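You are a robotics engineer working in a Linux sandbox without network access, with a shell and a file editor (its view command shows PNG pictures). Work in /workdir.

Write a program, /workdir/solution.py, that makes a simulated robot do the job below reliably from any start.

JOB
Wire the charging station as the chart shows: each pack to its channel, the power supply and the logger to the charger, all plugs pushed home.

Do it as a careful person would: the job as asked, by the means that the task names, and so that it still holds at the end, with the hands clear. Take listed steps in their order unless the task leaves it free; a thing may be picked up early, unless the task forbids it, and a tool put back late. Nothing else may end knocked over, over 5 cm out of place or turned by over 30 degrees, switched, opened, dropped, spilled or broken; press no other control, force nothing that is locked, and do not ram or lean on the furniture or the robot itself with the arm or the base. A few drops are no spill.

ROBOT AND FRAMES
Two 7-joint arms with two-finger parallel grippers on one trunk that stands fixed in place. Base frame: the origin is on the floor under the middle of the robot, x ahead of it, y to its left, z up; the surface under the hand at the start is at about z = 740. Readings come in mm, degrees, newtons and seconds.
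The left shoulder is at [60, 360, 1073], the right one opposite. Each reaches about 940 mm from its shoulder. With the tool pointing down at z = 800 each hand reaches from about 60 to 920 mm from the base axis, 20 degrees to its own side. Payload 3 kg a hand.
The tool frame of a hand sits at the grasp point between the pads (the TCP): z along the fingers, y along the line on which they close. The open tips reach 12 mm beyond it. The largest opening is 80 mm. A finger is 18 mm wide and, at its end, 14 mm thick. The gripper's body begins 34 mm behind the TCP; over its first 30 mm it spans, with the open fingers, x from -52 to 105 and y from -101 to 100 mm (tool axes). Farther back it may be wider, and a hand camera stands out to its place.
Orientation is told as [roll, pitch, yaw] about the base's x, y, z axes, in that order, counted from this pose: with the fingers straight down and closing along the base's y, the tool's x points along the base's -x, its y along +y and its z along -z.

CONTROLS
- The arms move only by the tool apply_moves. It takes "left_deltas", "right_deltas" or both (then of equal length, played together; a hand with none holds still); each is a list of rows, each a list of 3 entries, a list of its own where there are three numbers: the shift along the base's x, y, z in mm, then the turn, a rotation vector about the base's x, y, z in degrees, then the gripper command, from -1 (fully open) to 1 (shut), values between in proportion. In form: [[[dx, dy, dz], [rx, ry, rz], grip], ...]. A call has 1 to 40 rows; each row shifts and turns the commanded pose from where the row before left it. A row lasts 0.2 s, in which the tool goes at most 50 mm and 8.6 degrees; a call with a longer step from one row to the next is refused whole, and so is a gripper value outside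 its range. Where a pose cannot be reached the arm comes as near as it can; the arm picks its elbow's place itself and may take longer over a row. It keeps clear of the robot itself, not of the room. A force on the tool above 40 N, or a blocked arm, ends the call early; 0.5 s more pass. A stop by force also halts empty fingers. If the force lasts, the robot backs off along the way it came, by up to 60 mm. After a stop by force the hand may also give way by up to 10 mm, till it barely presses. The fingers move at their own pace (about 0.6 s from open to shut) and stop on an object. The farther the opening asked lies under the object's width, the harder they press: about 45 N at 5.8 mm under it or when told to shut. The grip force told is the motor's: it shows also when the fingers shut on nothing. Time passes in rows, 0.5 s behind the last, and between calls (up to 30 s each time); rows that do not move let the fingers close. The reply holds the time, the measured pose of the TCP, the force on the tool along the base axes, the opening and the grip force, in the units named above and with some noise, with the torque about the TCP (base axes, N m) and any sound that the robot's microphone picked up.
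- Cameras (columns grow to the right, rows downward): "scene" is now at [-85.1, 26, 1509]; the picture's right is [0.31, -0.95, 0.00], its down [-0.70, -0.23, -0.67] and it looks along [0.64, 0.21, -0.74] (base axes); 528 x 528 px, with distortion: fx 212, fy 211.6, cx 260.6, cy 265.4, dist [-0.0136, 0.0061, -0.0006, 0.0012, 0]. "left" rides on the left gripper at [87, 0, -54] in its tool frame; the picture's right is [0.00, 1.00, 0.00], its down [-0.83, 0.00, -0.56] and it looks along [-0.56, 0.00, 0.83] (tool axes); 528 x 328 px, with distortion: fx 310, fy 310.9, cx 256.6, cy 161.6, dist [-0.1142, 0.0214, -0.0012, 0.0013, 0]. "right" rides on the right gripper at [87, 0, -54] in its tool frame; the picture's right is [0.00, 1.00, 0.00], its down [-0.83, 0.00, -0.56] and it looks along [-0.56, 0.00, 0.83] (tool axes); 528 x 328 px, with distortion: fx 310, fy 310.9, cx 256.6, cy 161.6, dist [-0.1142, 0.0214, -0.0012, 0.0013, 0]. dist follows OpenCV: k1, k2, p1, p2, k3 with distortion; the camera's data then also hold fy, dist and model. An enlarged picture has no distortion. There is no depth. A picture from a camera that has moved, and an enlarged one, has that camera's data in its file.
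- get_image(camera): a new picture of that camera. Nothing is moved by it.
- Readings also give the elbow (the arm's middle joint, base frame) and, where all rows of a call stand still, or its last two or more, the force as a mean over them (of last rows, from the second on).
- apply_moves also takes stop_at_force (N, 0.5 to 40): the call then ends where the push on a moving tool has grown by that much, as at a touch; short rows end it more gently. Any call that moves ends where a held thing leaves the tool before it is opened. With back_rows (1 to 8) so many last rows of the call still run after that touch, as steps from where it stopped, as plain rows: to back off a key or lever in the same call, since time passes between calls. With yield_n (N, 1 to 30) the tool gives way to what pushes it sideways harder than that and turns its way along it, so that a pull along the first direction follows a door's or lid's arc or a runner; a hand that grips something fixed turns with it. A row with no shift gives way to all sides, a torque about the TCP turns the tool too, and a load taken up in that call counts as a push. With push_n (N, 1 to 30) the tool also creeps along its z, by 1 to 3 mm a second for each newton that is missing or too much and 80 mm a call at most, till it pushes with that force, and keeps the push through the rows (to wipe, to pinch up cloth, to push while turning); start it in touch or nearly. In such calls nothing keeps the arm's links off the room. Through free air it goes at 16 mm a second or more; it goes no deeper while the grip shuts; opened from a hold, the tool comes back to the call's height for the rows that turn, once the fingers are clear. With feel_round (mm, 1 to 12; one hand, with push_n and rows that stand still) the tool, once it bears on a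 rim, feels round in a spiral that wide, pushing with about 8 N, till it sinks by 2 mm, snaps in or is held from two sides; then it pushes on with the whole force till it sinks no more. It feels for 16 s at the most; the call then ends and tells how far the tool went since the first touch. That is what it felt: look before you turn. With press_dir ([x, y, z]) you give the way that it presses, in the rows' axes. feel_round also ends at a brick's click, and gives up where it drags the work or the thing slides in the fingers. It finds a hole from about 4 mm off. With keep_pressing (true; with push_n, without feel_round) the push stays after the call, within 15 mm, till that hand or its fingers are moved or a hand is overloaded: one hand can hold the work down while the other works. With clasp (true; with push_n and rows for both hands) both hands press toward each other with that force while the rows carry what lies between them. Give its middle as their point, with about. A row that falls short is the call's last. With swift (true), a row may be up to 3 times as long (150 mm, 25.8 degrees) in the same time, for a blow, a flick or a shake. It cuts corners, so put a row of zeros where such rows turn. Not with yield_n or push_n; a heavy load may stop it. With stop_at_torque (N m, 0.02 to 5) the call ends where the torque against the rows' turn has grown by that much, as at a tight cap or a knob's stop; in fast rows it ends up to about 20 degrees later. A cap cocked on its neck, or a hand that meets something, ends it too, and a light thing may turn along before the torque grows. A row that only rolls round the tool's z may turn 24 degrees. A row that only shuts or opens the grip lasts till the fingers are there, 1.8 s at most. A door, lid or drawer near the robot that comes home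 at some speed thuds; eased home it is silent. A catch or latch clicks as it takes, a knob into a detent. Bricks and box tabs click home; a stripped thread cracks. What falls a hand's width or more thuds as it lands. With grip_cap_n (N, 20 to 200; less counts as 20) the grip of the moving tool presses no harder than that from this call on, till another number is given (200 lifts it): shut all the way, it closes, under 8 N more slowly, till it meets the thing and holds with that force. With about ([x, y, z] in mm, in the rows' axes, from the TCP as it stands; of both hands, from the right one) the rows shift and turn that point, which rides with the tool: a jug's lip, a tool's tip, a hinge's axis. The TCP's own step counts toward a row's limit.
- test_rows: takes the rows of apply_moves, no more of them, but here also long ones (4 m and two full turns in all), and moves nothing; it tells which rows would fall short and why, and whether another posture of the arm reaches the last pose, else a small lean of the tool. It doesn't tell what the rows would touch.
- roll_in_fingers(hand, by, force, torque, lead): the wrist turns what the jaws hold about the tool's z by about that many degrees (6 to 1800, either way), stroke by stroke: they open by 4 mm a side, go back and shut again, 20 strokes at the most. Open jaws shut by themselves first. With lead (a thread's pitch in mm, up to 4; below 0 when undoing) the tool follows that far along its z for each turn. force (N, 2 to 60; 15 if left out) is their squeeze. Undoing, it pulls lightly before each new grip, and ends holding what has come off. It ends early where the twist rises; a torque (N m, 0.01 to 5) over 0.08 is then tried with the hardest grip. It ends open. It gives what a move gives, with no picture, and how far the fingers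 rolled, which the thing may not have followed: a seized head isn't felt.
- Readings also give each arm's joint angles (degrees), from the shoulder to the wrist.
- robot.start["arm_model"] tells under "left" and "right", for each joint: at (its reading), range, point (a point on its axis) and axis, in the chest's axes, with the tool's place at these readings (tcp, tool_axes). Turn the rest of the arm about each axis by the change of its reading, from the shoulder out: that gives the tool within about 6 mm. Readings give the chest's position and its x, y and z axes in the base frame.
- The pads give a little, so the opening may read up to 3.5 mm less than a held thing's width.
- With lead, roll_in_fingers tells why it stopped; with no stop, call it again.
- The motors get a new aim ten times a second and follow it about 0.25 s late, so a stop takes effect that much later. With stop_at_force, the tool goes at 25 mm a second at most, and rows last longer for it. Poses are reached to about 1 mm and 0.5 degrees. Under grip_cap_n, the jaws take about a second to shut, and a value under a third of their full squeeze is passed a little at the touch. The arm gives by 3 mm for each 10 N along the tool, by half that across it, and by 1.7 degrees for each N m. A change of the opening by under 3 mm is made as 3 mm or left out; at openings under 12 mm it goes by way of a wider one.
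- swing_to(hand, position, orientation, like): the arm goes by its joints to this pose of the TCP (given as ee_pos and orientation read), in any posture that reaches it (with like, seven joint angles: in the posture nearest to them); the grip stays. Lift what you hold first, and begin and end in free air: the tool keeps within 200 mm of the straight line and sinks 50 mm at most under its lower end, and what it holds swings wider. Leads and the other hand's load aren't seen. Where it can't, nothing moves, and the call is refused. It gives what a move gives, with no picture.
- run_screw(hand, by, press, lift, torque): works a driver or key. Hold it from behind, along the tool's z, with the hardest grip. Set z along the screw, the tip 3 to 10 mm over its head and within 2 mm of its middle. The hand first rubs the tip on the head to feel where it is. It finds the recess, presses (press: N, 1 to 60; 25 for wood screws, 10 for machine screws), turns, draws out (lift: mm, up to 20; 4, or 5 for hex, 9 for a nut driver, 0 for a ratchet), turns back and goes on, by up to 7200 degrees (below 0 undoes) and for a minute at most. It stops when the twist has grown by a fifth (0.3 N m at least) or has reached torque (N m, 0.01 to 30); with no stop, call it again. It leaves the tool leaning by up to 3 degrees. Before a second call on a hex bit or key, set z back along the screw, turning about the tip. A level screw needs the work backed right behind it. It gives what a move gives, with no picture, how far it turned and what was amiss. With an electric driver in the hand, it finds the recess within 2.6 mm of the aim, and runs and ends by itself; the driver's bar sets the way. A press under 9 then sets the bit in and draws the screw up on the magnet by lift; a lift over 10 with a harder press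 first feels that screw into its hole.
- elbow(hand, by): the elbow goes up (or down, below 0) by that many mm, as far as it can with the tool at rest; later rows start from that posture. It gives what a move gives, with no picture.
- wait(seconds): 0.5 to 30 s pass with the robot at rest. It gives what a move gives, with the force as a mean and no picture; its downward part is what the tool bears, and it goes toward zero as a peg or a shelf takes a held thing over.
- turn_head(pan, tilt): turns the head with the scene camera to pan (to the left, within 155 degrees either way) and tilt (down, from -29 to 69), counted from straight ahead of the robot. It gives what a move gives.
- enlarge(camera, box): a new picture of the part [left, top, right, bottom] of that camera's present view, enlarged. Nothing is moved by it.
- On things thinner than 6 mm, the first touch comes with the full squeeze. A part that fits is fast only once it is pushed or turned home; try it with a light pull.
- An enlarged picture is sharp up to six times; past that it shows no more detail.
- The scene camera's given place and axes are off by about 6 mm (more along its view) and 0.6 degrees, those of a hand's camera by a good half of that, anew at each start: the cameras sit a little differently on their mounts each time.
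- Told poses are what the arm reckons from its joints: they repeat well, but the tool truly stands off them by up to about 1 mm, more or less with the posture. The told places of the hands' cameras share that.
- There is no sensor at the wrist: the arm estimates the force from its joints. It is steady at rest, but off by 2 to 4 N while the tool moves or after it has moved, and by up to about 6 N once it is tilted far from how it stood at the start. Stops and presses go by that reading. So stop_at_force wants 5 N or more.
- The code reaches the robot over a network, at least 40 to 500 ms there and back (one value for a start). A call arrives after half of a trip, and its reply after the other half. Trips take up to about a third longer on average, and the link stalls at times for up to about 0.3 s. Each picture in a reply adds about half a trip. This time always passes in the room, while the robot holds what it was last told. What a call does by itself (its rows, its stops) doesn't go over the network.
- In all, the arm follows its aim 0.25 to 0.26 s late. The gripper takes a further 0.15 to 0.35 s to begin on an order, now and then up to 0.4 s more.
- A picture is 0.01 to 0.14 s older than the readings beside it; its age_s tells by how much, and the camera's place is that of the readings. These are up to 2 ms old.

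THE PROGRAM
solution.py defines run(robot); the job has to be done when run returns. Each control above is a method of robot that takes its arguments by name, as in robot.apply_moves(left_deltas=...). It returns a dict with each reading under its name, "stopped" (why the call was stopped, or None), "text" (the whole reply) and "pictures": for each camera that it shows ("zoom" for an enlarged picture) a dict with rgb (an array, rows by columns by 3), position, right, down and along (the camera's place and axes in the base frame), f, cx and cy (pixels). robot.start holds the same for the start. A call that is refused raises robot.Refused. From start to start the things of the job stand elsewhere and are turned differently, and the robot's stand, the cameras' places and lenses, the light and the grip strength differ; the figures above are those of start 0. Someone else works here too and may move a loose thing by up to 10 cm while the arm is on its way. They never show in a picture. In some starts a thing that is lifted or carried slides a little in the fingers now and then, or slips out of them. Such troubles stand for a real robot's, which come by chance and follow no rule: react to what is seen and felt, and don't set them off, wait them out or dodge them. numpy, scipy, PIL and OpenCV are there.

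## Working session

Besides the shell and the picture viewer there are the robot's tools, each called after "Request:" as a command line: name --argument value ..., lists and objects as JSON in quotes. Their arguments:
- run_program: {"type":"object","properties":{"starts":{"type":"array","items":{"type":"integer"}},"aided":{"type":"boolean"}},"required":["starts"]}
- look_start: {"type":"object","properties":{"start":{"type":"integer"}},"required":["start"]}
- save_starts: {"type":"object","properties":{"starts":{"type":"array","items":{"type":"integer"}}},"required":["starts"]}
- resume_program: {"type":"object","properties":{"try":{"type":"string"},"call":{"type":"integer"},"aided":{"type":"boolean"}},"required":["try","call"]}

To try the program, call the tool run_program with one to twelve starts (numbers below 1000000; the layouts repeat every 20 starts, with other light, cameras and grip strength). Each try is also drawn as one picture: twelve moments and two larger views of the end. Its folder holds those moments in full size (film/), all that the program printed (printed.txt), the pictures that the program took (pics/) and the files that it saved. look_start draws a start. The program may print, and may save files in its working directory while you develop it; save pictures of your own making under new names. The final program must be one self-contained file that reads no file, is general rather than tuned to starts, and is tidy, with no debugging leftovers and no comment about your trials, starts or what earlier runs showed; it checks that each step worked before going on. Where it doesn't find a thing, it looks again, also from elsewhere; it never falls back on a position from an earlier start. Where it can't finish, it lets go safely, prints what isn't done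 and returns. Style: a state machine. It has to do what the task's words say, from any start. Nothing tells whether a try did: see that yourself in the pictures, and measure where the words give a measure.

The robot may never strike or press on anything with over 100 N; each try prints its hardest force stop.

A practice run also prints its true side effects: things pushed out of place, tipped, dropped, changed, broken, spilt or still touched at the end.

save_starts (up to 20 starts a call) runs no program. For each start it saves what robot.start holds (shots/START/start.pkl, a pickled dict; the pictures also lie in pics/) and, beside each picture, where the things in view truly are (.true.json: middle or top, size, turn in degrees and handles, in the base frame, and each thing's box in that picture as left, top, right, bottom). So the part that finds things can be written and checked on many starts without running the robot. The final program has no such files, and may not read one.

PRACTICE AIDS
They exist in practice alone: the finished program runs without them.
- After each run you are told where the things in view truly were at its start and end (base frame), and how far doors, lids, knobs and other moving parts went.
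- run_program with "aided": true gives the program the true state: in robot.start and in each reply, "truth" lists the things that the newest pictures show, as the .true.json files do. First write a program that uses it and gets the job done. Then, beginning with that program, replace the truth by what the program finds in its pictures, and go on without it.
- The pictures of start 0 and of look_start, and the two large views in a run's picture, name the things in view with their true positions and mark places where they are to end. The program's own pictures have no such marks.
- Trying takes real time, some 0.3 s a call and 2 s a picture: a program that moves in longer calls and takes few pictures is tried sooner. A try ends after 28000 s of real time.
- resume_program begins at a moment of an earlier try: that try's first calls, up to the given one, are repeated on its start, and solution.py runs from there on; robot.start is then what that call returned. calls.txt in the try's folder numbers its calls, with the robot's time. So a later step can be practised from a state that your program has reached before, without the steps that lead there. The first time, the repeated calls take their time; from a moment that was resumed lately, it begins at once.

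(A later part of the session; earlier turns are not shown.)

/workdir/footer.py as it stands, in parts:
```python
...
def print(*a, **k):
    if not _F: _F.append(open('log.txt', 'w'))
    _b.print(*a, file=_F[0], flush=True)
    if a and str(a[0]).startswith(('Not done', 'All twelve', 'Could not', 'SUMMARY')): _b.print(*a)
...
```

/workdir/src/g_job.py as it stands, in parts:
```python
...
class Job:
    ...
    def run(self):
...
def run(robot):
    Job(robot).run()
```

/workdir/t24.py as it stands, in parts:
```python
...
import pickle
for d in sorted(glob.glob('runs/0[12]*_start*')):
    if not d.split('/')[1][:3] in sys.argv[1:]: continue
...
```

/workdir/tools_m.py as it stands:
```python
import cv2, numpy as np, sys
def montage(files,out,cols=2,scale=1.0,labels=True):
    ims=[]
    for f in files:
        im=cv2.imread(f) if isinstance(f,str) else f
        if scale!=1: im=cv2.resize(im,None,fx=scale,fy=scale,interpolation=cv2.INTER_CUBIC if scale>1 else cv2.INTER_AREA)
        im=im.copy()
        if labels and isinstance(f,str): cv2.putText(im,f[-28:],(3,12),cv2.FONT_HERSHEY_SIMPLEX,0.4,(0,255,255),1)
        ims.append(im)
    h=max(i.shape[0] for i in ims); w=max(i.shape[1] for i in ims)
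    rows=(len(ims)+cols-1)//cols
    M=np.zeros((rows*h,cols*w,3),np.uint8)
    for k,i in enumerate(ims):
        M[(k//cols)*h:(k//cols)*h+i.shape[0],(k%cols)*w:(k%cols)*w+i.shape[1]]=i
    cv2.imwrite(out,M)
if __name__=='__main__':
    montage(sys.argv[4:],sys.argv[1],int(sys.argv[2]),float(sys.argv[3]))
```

View /workdir/tmp/m.png

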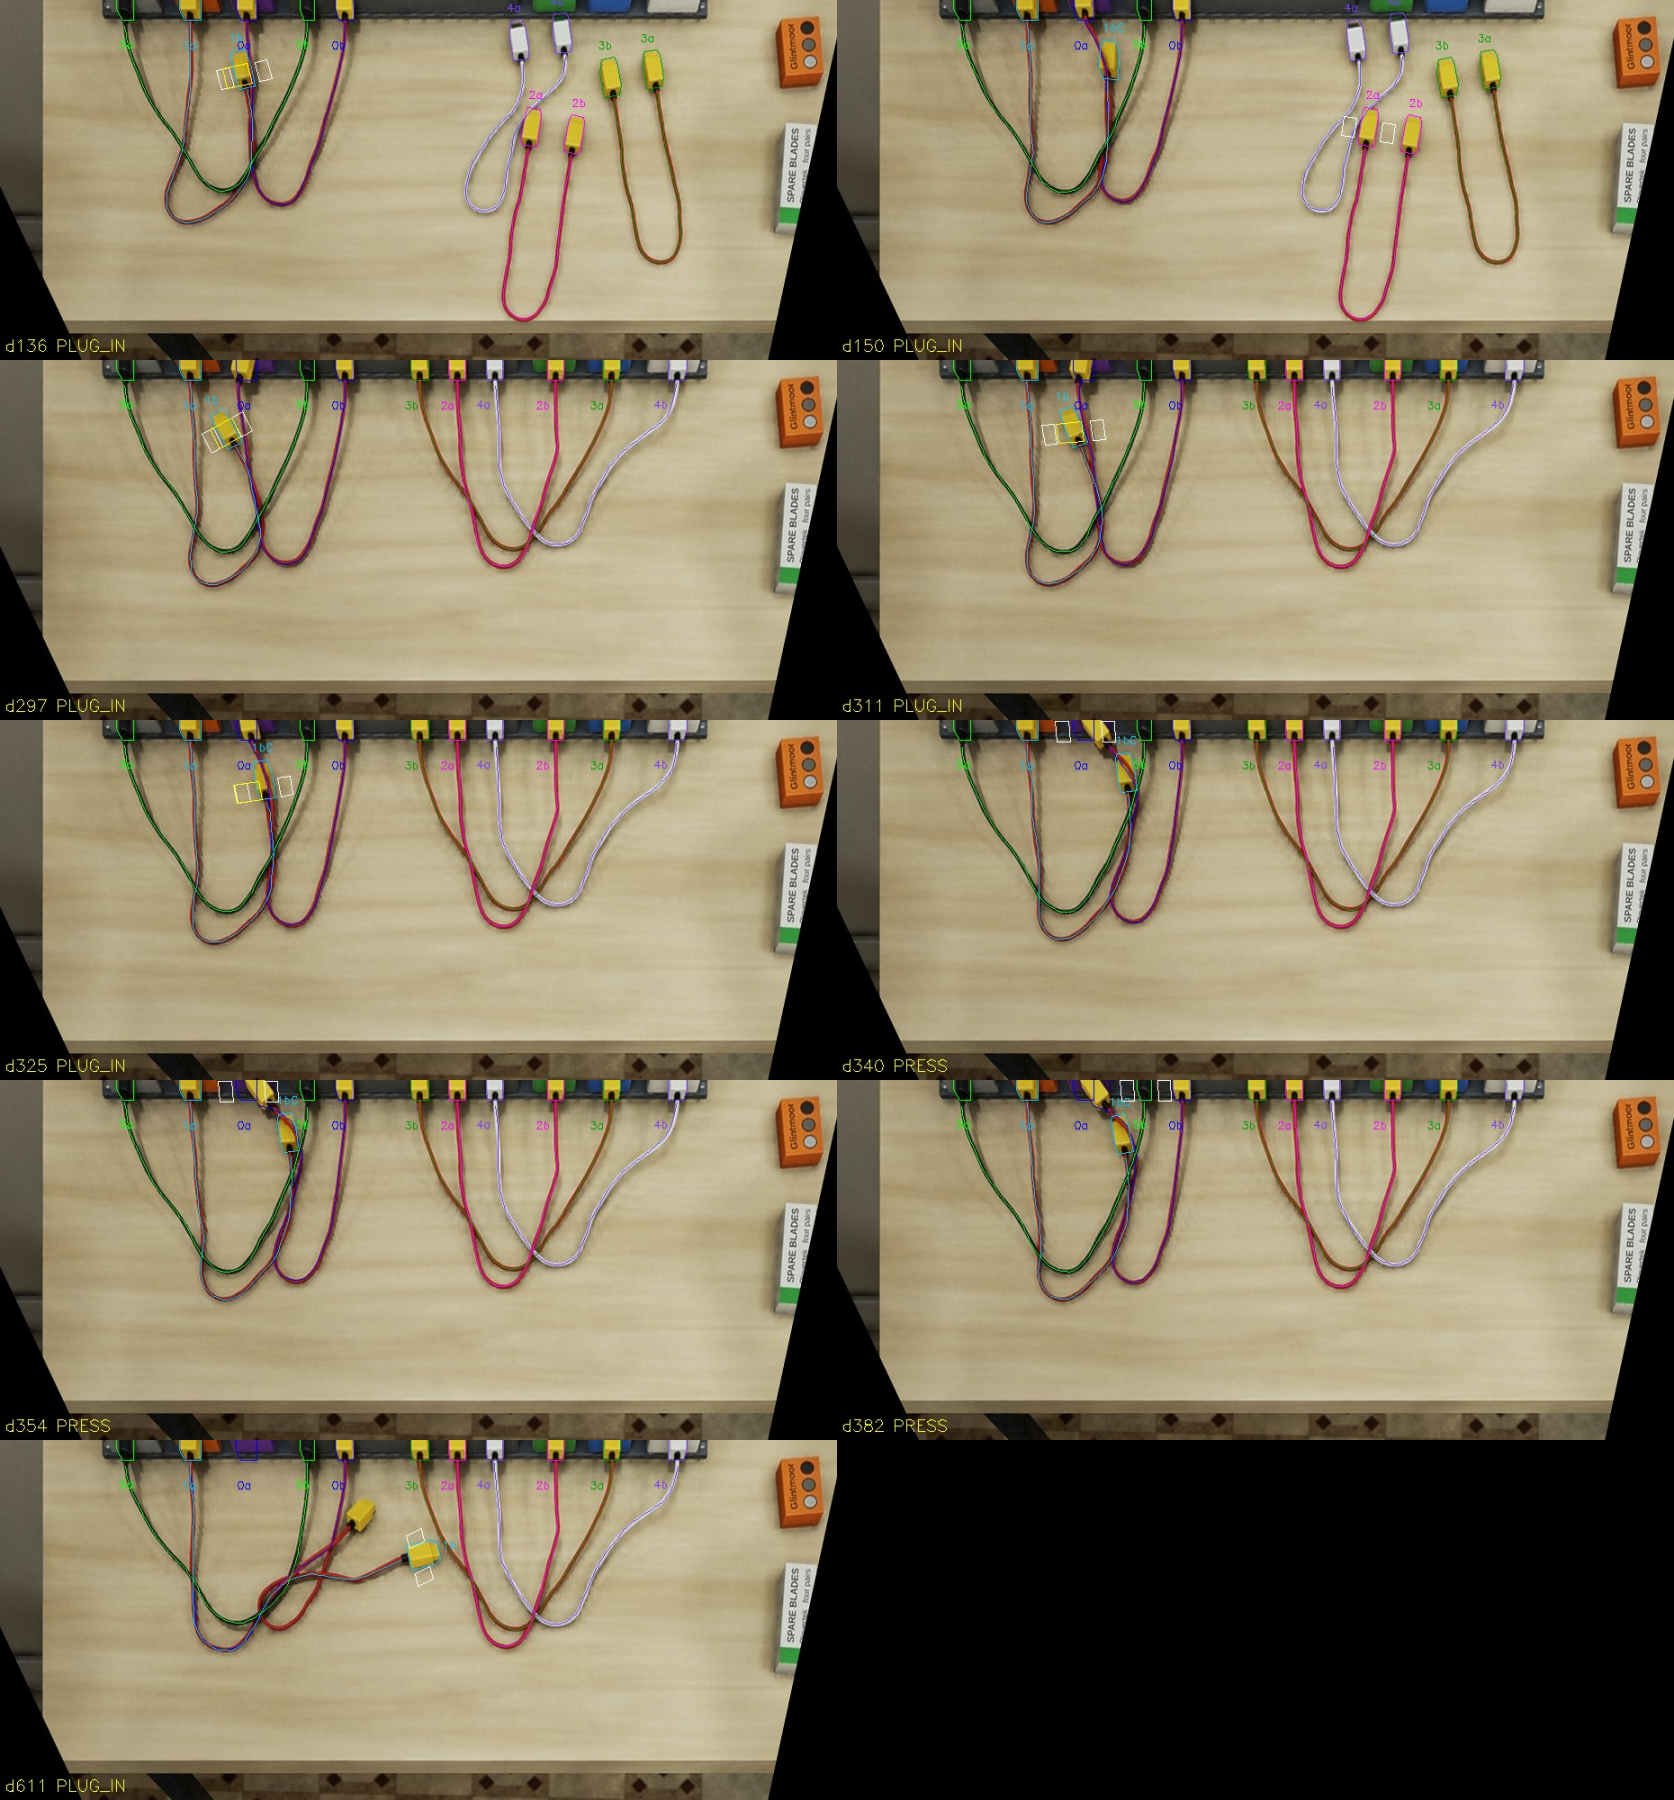

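```bash
cd /workdir && cat src/d_model.py
```

```text
# --------------------------------------------------------------------------
# What lies on the table
# --------------------------------------------------------------------------
class Plug:
    """One end of a lead."""

    def __init__(self, kind):
        self.kind = kind
        self.mate = None
        self.pose = None        # where it was last seen or left
        self.seen = False
        self.handled = False    # its lead was moved since the last survey
        self.socket = None      # the socket that it sits in
        self.goal = None        # the socket that it is meant for
        self.firm = False       # it has snapped in and is not suspected of having come out
        self.pressed = False    # no lead was moved since it was last pushed home
        self.cord = None        # points along its cord, from this end on
        self.whole = False      # the cord could be followed to the mate
        self.doubt = 0.0        # how little of its cord shows where it should begin
        self.under = {}         # for each other plug, how much its cord weighs on this one's
        self.threading = {}     # for each other plug, the signed count of its cord's crossings over this one's
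        self.beneath = set()    # plugs whose cords run over this plug
        self.tries = []         # grasps that were tried on it

    @property
    def tail(self):
        return self.pose([PLUG_SIZE[self.kind][0] - RELIEF, 0, 0])

    @property
    def sweep_z(self):
        """The height at which fingertips just pass over it."""
        return self.pose(plug_corners(self.kind))[:, 2].max() + SWEEP_Z - PLUG_HEIGHT


class Way(enum.Enum):
    """Ways to take a plug."""
    PLUG_IN = 'by its body, to plug it in'
    SHIFT = 'by its body, to lay it down in a better place'
    PULL = 'by its cord, to draw it into the open'
    DRAG = 'with shut fingertips on its top, to draw it into the open'
    PRESS = 'by its body, to press it home again'
    UNPLUG = 'by its body, to take it out of a wrong socket'


def join(first, second):
    first.mate, second.mate = second, first


def match_plugs(table, plugs):
    """Tell which of the plugs in view is which, by their cords and by where they last were.

    Two leads exchange ends if their cords clearly show that they were mixed up.
    """
    kind = plugs[0].kind
    loose = [plug for plug in plugs if plug.socket is None]
    found = table.find_plugs(kind, [plug.pose for plug in loose if plug.pose])[:min(len(loose) + 2, 9)] if loose else []
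    seated = [plug for plug in plugs if plug.socket is not None]
    poses = [pose for pose, _ in found] + [plug.pose for plug in seated]
    absent = len(poses)
    link = np.full((absent + 1, absent + 1), 40.0)
    stretches, paths = [], {}
    for i, pose in enumerate(poses):
        others = [j for j in range(absent) if j != i]
        stretch, results = table.follow_cord(kind, [pose] + [poses[j] for j in others])
        stretches.append(stretch)
        for j, (cost, path) in zip(others, results):
            paths[i, j] = cost, path
    for i, j in itertools.combinations(range(absent), 2):
        cost, path = paths[i, j]
        if paths[j, i][0] < cost:
            cost, path = paths[j, i][0], paths[j, i][1][::-1]
        paths[i, j], paths[j, i] = (cost, path), (cost, path[::-1])
        link[i, j] = link[j, i] = min(cost, 40) + 0.01 * norm(poses[i].pos - poses[j].pos)

    def surprise(plug, pose):
        if plug.pose is None:
            return 0.0
        moved = norm(pose.pos - plug.pose.pos)
        return np.interp(moved, (0, 5, 40, 150, 600), (0, 0.5, 8, 12, 20)) * (0.4 if plug.handled else 1)

    choices = list(range(len(found))) + [absent] * max(len(loose) - len(found), 0)
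    orders = np.array(list(itertools.permutations(choices, len(loose))), int)
    index = {plug: orders[:, n] for n, plug in enumerate(loose)}
    index.update({plug: np.full(len(orders), len(found) + n) for n, plug in enumerate(seated)})
    total = sum(link[index[plug], index[plug.mate]] for plug in plugs) / 2
    for plug in loose:
        costs = [surprise(plug, pose) + 40 * (1 - quality) for pose, quality in found]
        total = total + np.array(costs + [40.0] * (len(seated) + 1))[index[plug]]
    chosen = {plug: rows[total.argmin()] for plug, rows in index.items()}
    for a, b in itertools.permutations(plugs, 2):
        now, other = ([link[chosen[p], chosen[q]] for p, q in ends]
                      for ends in (((a, a.mate), (b, b.mate)), ((a, b), (a.mate, b.mate))))
        if b is not a.mate and max(other) < 17 and sum(other) < sum(now) - 9:
            join(a.mate, b.mate)
            join(a, b)
    for plug, i in chosen.items():
        plug.seen = i != absent
        cost, path = paths.get((i, chosen[plug.mate]), (np.inf, None))
        plug.whole = cost < 38
        plug.cord = path if plug.whole else stretches[i][:36] if plug.seen else None
        if plug.seen:
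            plug.pose, plug.handled = poses[i], False
            plug.doubt = 1 - sample(table.classes[CORD_COLOUR[kind]], stretches[i][2:12]).mean() + 0.2 * (not plug.whole)
    for plug in plugs:
        if plug.mate.seen and not plug.seen:
            guess_from_cord(table, plug, stretches[chosen[plug.mate]])


def guess_from_cord(table, plug, path):
    """Put a plug that does not show at the end of the cord that comes from its mate."""
    inner, tail = table.place(path[[-4, -1]], PLUG_HEIGHT / 2)
    plug.pose = Pose(tail, turn(np.degrees(np.arctan2(*(tail - inner)[1::-1])))) @ Pose([24, 0, 0], np.eye(3))
    plug.cord, plug.mate.cord = path[::-1], path
    plug.whole = plug.mate.whole = plug.handled = True


def sort_layers(table, plugs):
    """Where two cords cross, tell from the colour there which of them lies on top.

    A crossing weighs the more, the nearer it is to the two plugs.
    """
    for plug, other in itertools.permutations(plugs, 2):
        plug.under[other] = plug.threading[other] = 0
        if other is plug.mate or plug.cord is None or other.cord is None:
            continue
        apart = norm(plug.cord[:, None] - other.cord) * table.step
        runs, count = ndimage.label(ndimage.binary_dilation(apart.min(1) < 2.9))
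        shown = [sample(table.classes[CORD_COLOUR[end.kind]], plug.cord) * (apart.min(1) < 2.9) for end in (other, plug)]
        mine, theirs = STRIDE * np.arange(len(plug.cord)), STRIDE * apart.argmin(1)
        weight = (0.35 + 0.65 * ramp(mine, 260, 100)) * (0.6 + ramp(theirs, 150, 30) * (other.socket is None))
        signs = np.r_[crossings(*(table.place(end.cord, 0.0) for end in (plug, other))), 0]
        for run in (runs == n for n in range(1, count + 1)):
            lead = (shown[0] - shown[1])[run & (apart.min(1) < 2.9)]
            covered = ramp(lead.max() + lead.min(), -0.3, 0.3)
            plug.under[other] = max(plug.under[other], covered * weight[run].max())
            plug.threading[other] += covered * signs[run].sum()


def hanging_height(end, along):
    """Height of a cord at some distance from the plug at this pose."""
    span = 35 if end.pos[2] < SOCKET_Z / 2 else 230
    return CORD_RADIUS + (end.pos[2] - CORD_RADIUS) * np.cos(np.pi / 2 * ramp(along, 0, span)) ** 2


def raise_cords(table, plugs):
    """Turn the cords' pixel paths into points, lifted where they leave a plug or climb over one."""
    lying = [plug for plug in plugs if plug.seen and plug.socket is None]
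    for plug in plugs:
        plug.beneath = set()
    for plug in plugs:
        if plug.cord is None:
            continue
        path = plug.cord
        along = STRIDE * np.arange(len(path))
        z = np.maximum(hanging_height(plug.pose, along), hanging_height(plug.mate.pose, along[::-1]) if plug.whole else 0)
        shows = sample(table.classes[CORD_COLOUR[plug.kind]], path) > 0.5
        for under in lying:
            rear, shoulder, _, width = PLUG_SIZE[under.kind]
            x, y, _ = under.pose.inverse()(table.place(path, np.maximum(z, PLUG_HEIGHT + CORD_RADIUS))).T
            over = shows & (x > rear) & (x < shoulder + 3) & (abs(y) < width / 2)
            if under in (plug, plug.mate):
                over &= (along if under is plug else along[::-1]) > 40
            if over.sum() >= 2:
                under.beneath.add(plug)
                gap = abs(along[:, None] - along[over]).min(1)
                z = np.maximum(z, CORD_RADIUS + PLUG_HEIGHT * np.cos(np.pi / 2 * ramp(gap, 0, 55)) ** 2)
        plug.cord = table.place(path, z)


class Obstacles:
    """What is on the table around one plug: solid things as heights on a grid of 1 mm, cords as points."""
    CORNER = np.array([-400, -540])

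    def __init__(self, table, plugs, around):
        self.z = np.zeros((560, 1080), np.float32)
        rows = [np.zeros((0, 5))]
        for plug in plugs:
            if plug.cord is not None:
                along = STRIDE * np.arange(len(plug.cord))
                ends = [(plug, along), (plug.mate, along[::-1])][:1 + plug.whole]
                rows.append(np.c_[plug.cord, np.min([arc + 999 * (end.socket is None) for end, arc in ends], 0),
                                  np.min([arc + 999 * (end is not around) for end, arc in ends], 0)])
            if plug.cord is not None and plug is not around:
                rear = PLUG_SIZE[plug.kind][0]
                self.add_solid(plug.pose(plug_corners(plug.kind)), plug.pose.pos[2] + PLUG_HEIGHT / 2)
                self.add_solid(plug.pose(grid((rear, rear - RELIEF), (-3, 3), [0])), plug.pose.pos[2] + 3.5)
        rows = np.vstack(rows)
        self.cords = rows[:, :3]
        self.play = rows[:, 3]      # length of cord to the nearest plug that sits in a socket
        self.own = rows[:, 4]       # length of cord to the plug itself
        self.loops = [plug for plug in plugs if plug.whole and None not in (plug.socket, plug.mate.socket)]
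        for front, middle, half, top in STATION_BLOCKS:
            self.add_solid(grid((front, 150), (middle - half, middle + half), [0]), top)
        places = table.place(np.argwhere(table.bulky)[:, ::-1], 10.0)
        cells = self.cells(places[places[:, 1] < 0])
        self.z[cells] = np.maximum(self.z[cells], 30)
        self.tight, self.loose = (cv2.dilate(self.z, cv2.getStructuringElement(cv2.MORPH_ELLIPSE, (n, n))) for n in (3, 9))
        taken = self.z > 0
        taken[self.cells(self.cords[self.own > 140])] = True
        self.room = distance_to(taken)

    def cells(self, points):
        index = np.round(points[..., :2] - self.CORNER).astype(int)
        return np.clip(index[..., 0], 0, len(self.z) - 1), np.clip(index[..., 1], 0, self.z.shape[1] - 1)

    def add_solid(self, corners, top):
        mask = np.zeros(self.z.shape, np.uint8)
        cv2.fillConvexPoly(mask, cv2.convexHull(np.stack(self.cells(corners)[::-1], -1).astype(np.int32)), 1)
        np.maximum(self.z, mask * np.float32(top), out=self.z)

    def clearance(self, pose, opening):
        """How far a hand must be raised to clear the solid things, and how narrowly it then passes them."""
        tips, rest = (pose(points) for points in hand_underside(opening))
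        at_tips, at_rest = self.cells(tips), self.cells(rest)
        rise = max(0, (self.tight[at_tips] + 0.3 - tips[:, 2]).max(), (self.tight[at_rest] + 2 - rest[:, 2]).max())
        graze = (max(0, (self.loose[at_tips] - tips[:, 2]).max() - rise)
                 + max(0, (self.loose[at_rest] + 4 - rest[:, 2]).max() - rise))
        return rise, min(graze, 14.0)

    def cords_around(self, pose, chosen):
        """The chosen cord points near a hand: how far ahead and to the left of its fingertips, how high, and their play."""
        x, y, z = ((self.cords - pose([0, 0, -FINGER_TIP]) * [1, 1, 0]) @ turn(pose.yaw)).T
        near = chosen & (np.hypot(x, y) < 70)
        return x[near], y[near], z[near], self.play[near]

    def cords_beside(self, pose, chosen):
        """Sideways offset, height and play of the chosen cord points that lie abreast of the fingers."""
        x, y, z, play = self.cords_around(pose, chosen)
        abreast = (x < 11.5) & (x > z * np.tan(np.radians(pose.pitch)) - 11.5)
        return y[abreast], z[abreast], play[abreast]


@functools.lru_cache(None)
def hand_underside(opening):
    """Points of the fingertips with the gap between them, and of the rest of the hand."""
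    inner = opening / 2
    tips = grid(np.linspace(-9, 9, 7), np.linspace(0, inner + FINGER, 11), [-FINGER_TIP])
    rest = np.vstack([grid((-10, -5, 0, 5, 10), [inner + y], [z]) for y, z in ((14, 5), (17, 9), (20, 13), (23, 18), (26, 22))]
                     + [grid([-9], inner + np.array([0, 7, 14]), (0, 12, 24)),
                        grid((-22, 22), np.linspace(0, 101, 14), [34]), grid((-31, 31), np.linspace(0, 101, 14), [50]),
                        grid((30, 52), (0, 16), [46]), grid((-105, -97, -80), (0, 8, 16), [48])])
    return [np.vstack([points, points * [1, -1, 1]]) for points in (tips, rest)]
```

```bash
cd /workdir && grep -E "^CHOOSE|rank|^    0a:|->" runs/026_start107/log.txt | head -28 | cut -c1-220; python3 show.py 026_107 49 65 83 99 120 136 >/dev/null; for r in 84 85 88 89 90 91 92 93 94 95 101; do echo == $r; python3 show.py 026_$r | grep -vE "PLUG_IN.*\|ok$|SECURE" | cut -c1-150; done
```

```text
CHOOSE @c49
    rank 0b>4:55.7 2a>7:55.7 0a>2:56.7 4a>8:57.7 2b>10:58.8 5a>0:62.9
    0a:(-21,159,-29) 0b:(-47,118,-30) 1a:(-83,279,6) 1b:(-79,230,6) 2a:(-123,-140,-9) 2b:(-131,-188,-10) 3a:(-59,-274,10) 3b:(-68,-227,10) 4a:(-26,-125,8) 4b:(-19,-173,7) 5a:(-75,50,1) 5b:(-74,2,1)
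    -> 0b yellow PLUG_IN goal 4 left cost 0.3 [-54.2 121.9  14.9] yaw -22 tilt 15 open 32   
CHOOSE @c65
    rank 0a>2:50.9 2a>7:53.3 1a>1:54.7 4a>8:55.2 2b>10:56.3 5a>0:59.8
    0a:(-20,159,-35) 0b:S4 1a:(-83,280,6) 1b:(-81,226,22) 2a:(-123,-140,-9) 2b:(-131,-188,-10) 3a:(-59,-274,10) 3b:(-68,-226,10) 4a:(-26,-125,8) 4b:(-19,-173,8) 5a:(-75,50,2) 5b:(-74,2,1)
    -> 0a yellow PLUG_IN goal 2 left cost 2.9 [-29.1 165.8  18.5] yaw -27 tilt 15 open 32  SLIDE 
CHOOSE @c83
    rank 1a>1:43.0 2a>7:43.0 4a>8:45.0 2b>10:46.1 5a>0:46.4 4b>11:51.6
    0a:S2 0b:S4 1a:(-84,280,10) 1b:(-62,182,19) 2a:(-123,-140,-9) 2b:(-131,-188,-10) 3a:(-59,-274,10) 3b:(-68,-226,10) 4a:(-26,-125,8) 4b:(-19,-173,7) 5a:(-75,50,2) 5b:(-74,2,1)
    -> 1a yellow PLUG_IN goal 1 left cost 0.0 [-91.4 278.3  14.9] yaw 10 tilt 15 open 29   
CHOOSE @c99
    rank 5a>0:41.1 2a>7:45.9 5b>3:46.5 2b>10:46.6 4a>8:48.0 1b>5:49.1
    0a:S2 0b:S4 1a:S1 1b:(-63,180,24) 2a:(-123,-140,-9) 2b:(-131,-188,-10) 3a:(-59,-274,10) 3b:(-68,-227,10) 4a:(-27,-126,8) 4b:(-19,-173,7) 5a:(-75,50,2) 5b:(-74,2,2)
    -> 5a black PLUG_IN goal 0 left cost 3.1 [-83.1  49.8  14.9] yaw 2 tilt 15 open 24  SLIDE ENTRY [  0.4 -12.    0. ]
CHOOSE @c120
    rank 5b>3:27.4 1b>5:31.2 2a>7:32.2 2b>10:33.8 4a>8:34.2 4b>11:40.9
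    0a:S2 0b:S4 1a:S1 1b:(-55,182,2) 2a:(-123,-140,-9) 2b:(-131,-188,-10) 3a:(-59,-274,10) 3b:(-68,-226,10) 4a:(-26,-125,8) 4b:(-19,-173,7) 5a:S0 5b:(-87,13,-47)
    -> 5b black PLUG_IN goal 3 left cost 0.0 [-92.6  18.5  14.9] yaw -47 tilt 15 open 24   
CHOOSE @c136
    rank 1b>5:29.1 2a>7:31.5 2b>10:33.0 4a>8:33.5 4b>11:40.2 3b>6:50.6
    0a:S2 0b:S4 1a:S1 1b:(-59,180,12) 2a:(-123,-140,-9) 2b:(-131,-188,-10) 3a:(-59,-274,10) 3b:(-68,-227,10) 4a:(-27,-126,8) 4b:(-19,-173,7) 5a:S0 5b:S3
    -> 1b yellow PLUG_IN goal 5 left cost 4.2 [-66.7 177.9  14.9] yaw 12 tilt 15 open 29   ENTRY [-1.7  7.8  0. ]
CHOOSE @c150
    rank 1b>5:38.5 2a>7:40.9 2b>10:42.5 4a>8:42.9 4b>11:49.5 3b>6:60.0
    0a:S2 0b:S4 1a:S1 1b:(-49,147,-2)C 2a:(-123,-140,-9) 2b:(-131,-188,-10) 3a:(-59,-274,10) 3b:(-68,-227,10) 4a:(-27,-126,8) 4b:(-19,-173,7) 5a:S0 5b:S3
    -> 2a yellow PLUG_IN goal 7 left cost 2.6 [-131.  -139.1   18.2] yaw -9 tilt 15 open 29   
== 84
c129 4a w PULL>8 l 10.2
c248 5a b PLUG_IN>3 l 0.6 SLIDE |TAKE: the fingers did not get a clean hold of the black lead
== 85
c183 2b y PULL>7 l 8.4
c246 3b y PULL>10 r 16.1 ENTRY
== 88
c131 5b b PULL>3 l 9.0
c193 3a y PULL>7 r 8.2
c239 4b w PULL>11 r 8.5
== 89
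c198 4b w PULL>11 l 8.9
c229 4a w PLUG_IN>8 l 0.0 |laydown
c261 5b b PULL>3 l 28.7 ENTRY |APPROACH: the cord of the black plug is not where it was
c267 5b b PULL>3 l 26.7 |APPROACH: the cord of the black plug is not where it was
c273 5b b PULL>3 l 29.9 ENTRY |PINCH: something is in the way of the black plug
c285 5b b PULL>3 l 30.9 ENTRY |APPROACH: the cord of the black plug is not where it was
c291 5b b PULL>3 l 28.7
c305 5b b PULL>3 l 24.6 |APPROACH: the cord of the black plug is not where it was
c311 5b b PULL>3 l 26.9 |APPROACH: the cord of the black plug is not where it was
c317 5b b PULL>3 l 29.1 |PINCH: something is in the way of the black plug
c326 5b b PULL>3 l 28.1 |PINCH: the fingers did not get a clean hold of the black lead
c337 5b b PULL>3 l 30.2
c351 5b b DRAG>3 l 15.9 SLIDE
c363 5b b SHIFT>3 l 14.2 |laydown
c378 5b b DRAG>3 l 17.4 SLIDE (pitch 2 z 10)
c390 5b b DRAG>3 l 17.4 SLIDE
c402 5b b PULL>3 l 29.7 ENTRY |POP@c413
c421 (unseen 5b) 1b y PRESS>2 l 0.0 |PRESS: a yellow plug has come out
c431 (unseen 5b) 1b y PULL>2 l 16.1 ENTRY |APPROACH: the cord of the yellow plug is not where it was
c437 (unseen 5b) 1b y PULL>2 l 24.1 |PINCH: the fingers did not get a clean hold of the yellow lead
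c448 (unseen 5b) 1b y PULL>2 l 13.6 |PINCH: something is in the way of the yellow plug
c457 1b y PULL>2 l 24.8 |PINCH: the fingers did not get a clean hold of the yellow lead
c468 (unseen 5b) 1b y PULL>2 l 14.0
== 90
c99 5a b PULL>0 l 11.4
c129 5a b SHIFT>0 l 11.0 |laydown
c159 5a b PLUG_IN>0 l 0.0 (pitch 12 z 12) |TAKE: the fingers did not get a clean hold of the black lead
c171 5a b PLUG_IN>0 l 2.1 (pitch 8 z 10) |feel |INSERT: the black plug slipped out
c188 (unseen 5a) 4a w PULL>11 l 8.9
c223 (unseen 4b,5a) 4b w PULL>8 l 20.7 ENTRY |APPROACH: the cord of the white plug is not where it was
c250 (unseen 5a) 5a b PULL>0 l 9.6 |PINCH: the fingers did not get a clean hold of the black lead
== 91
c97 2b y PLUG_IN>7 l 2.6 ENTRY |laydown
c148 1b y PLUG_IN>2 l 0.0 |TAKE: the fingers did not get a clean hold of the yellow lead
c249 0b y PULL>5 l 8.4
== 92
c152 5a b PULL>3 l 9.6
c185 5a b PULL>3 l 9.3
c252 4a w PULL>11 l 8.2
== 93
c163 (unseen 3b) 5a b PULL>3 l 11.2
c177 (unseen 3a) 5a b PULL>3 l 10.5
c191 (unseen 3a) 5a b PULL>3 l 12.3
c221 (unseen 3b) 3a y PULL>10 l 8.4
c235 3b y PULL>7 l 7.9
c305 2a y PULL>10 r 9.4
== 94
c232 0b y DRAG>2 l 17.5 SLIDE
== 95
c98 1a y PLUG_IN>9 l 1.9 |TAKE: something is in the way of the yellow plug
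c141 2b y PLUG_IN>5 l 2.8 |laydown
c230 5a b PLUG_IN>3 l 13.4 SLIDE ENTRY |TAKE: something is in the way of the black plug
c361 2b y PULL>5 l 7.6
== 101
c201 5a b DRAG>0 l 15.7 SLIDE (pitch 18 z 28)
```

```bash
cd /workdir && python3 show.py 026_107 49 65 83 99 120 136 >/dev/null; python3 -c "
import cv2
im=cv2.imread('tmp/m.png'); print(im.shape)"
```

```text
(1080, 1674, 3)
```

View /workdir/tmp/m.png

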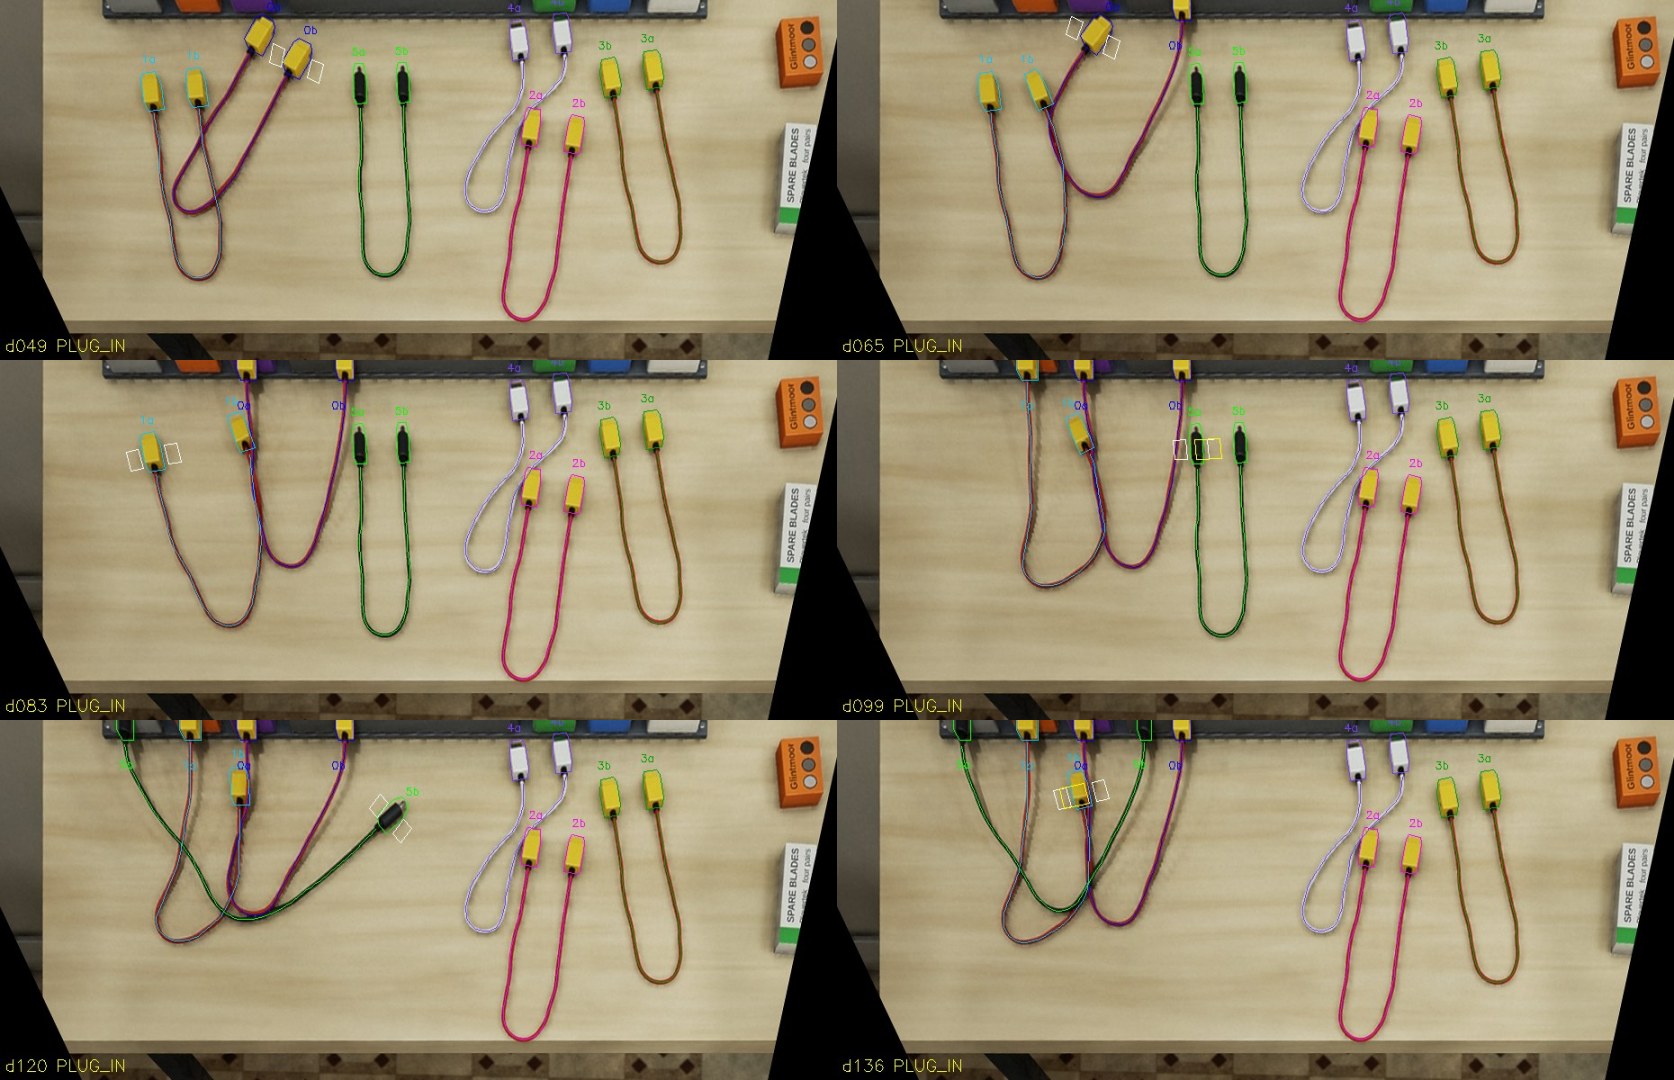

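```bash
cd /workdir && python3 show.py 026_89 | cut -c1-120 | sed -n 1,14p;  python3 show.py 026_89 | cut -c1-120 | tail -8; python3 show.py 026_89 245 261 351 363 378 402 421 468 >/dev/null; cat > t27.py <<'E'
import subprocess,glob,re,collections
st=collections.defaultdict(lambda:[0,0])
for d in sorted(glob.glob('runs/0[12]*_start*')):
    tag=d.split('/')[1].replace('start','')
    if tag[:3] not in ('016','017','020','023','026'): continue
    out=subprocess.run(['python3','show.py',tag],capture_output=True,text=True).stdout
    hist=collections.defaultdict(list)
    for l in out.splitlines():
        m=re.search(r'(\d[ab]) (\w) (PLUG_IN|SHIFT|PULL|DRAG)>\d+ \w ([\d.]+)(.*)',l)
        if not m: continue
        p,k,way,c,rest=m.groups(); entry='ENTRY' in rest
        ok=not re.search(r'\|(TAKE|PINCH|APPROACH|DRAG|GAUGE|INSERT):',rest)
        if way in('PLUG_IN','SHIFT') and entry:
            n=sum(1 for w,e,o in hist[p] if w in('PLUG_IN','SHIFT') and e and not o)
            key=('ENTRY after %d failed'%min(n,2), 'cost<7' if float(c)<7 else 'cost>7'); st[key][ok]+=1
            if 'POP' in rest: st[('pop in entry','cost<7' if float(c)<7 else 'cost>7')][0]+=1
        if way in('PULL','DRAG'):
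            key=(way,'cost<12' if float(c)<12 else 'cost<20' if float(c)<20 else 'cost>20'); st[key][ok]+=1
            if 'POP' in rest: st[('pop in '+way,key[1])][0]+=1
        hist[p].append((way,entry,ok))
        if rest.endswith('|ok'): hist[p]=[]
for k in sorted(st): print(k,'fail',st[k][0],'ok',st[k][1])
E
python3 t27.py; python3 show.py 026_89 245 261 351 363 378 402 421 468 >/dev/null
```

```text
c49 1a y PLUG_IN>4 l 2.6 |ok
c65 1b y PLUG_IN>2 l 0.0 |ok
c81 0b y PLUG_IN>5 l 0.0 |ok
c97 0a y PLUG_IN>1 l 2.2 |ok
c113 5a b PLUG_IN>0 l 4.7 SLIDE ENTRY |ok
c134 3b y PLUG_IN>7 l 0.3 |ok
c150 3a y PLUG_IN>9 r 0.0 |ok
c166 2a y PLUG_IN>6 l 0.0 |ok
c182 2b y PLUG_IN>10 r 2.2 |ok
c198 4b w PULL>11 l 8.9
c212 4b w PLUG_IN>11 r 2.8 |feel |ok
c229 4a w PLUG_IN>8 l 0.0 |laydown
c245 4a w PLUG_IN>8 l 1.2 |ok
c261 5b b PULL>3 l 28.7 ENTRY |APPROACH: the cord of the black plug is not where it was
c431 (unseen 5b) 1b y PULL>2 l 16.1 ENTRY |APPROACH: the cord of the yellow plug is not where it was
c437 (unseen 5b) 1b y PULL>2 l 24.1 |PINCH: the fingers did not get a clean hold of the yellow lead
c448 (unseen 5b) 1b y PULL>2 l 13.6 |PINCH: something is in the way of the yellow plug
c457 1b y PULL>2 l 24.8 |PINCH: the fingers did not get a clean hold of the yellow lead
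c468 (unseen 5b) 1b y PULL>2 l 14.0
c482 1b y PLUG_IN>2 l 4.4 SLIDE |ok
c500 5b b PLUG_IN>3 l 0.5 |ok
c599 - b SECURE>0 l 0 |All twelve plugs are home.
('DRAG', 'cost<12') fail 1 ok 4
('DRAG', 'cost<20') fail 2 ok 7
('DRAG', 'cost>20') fail 2 ok 0
('ENTRY after 0 failed', 'cost<7') fail 10 ok 96
('ENTRY after 0 failed', 'cost>7') fail 10 ok 22
('ENTRY after 1 failed', 'cost<7') fail 1 ok 2
('ENTRY after 1 failed', 'cost>7') fail 10 ok 4
('ENTRY after 2 failed', 'cost<7') fail 2 ok 1
('ENTRY after 2 failed', 'cost>7') fail 27 ok 7
('PULL', 'cost<12') fail 8 ok 84
('PULL', 'cost<20') fail 26 ok 58
('PULL', 'cost>20') fail 70 ok 29
('pop in PULL', 'cost<12') fail 3 ok 0
('pop in PULL', 'cost<20') fail 5 ok 0
('pop in PULL', 'cost>20') fail 3 ok 0
('pop in entry', 'cost<7') fail 5 ok 0
('pop in entry', 'cost>7') fail 9 ok 0
```

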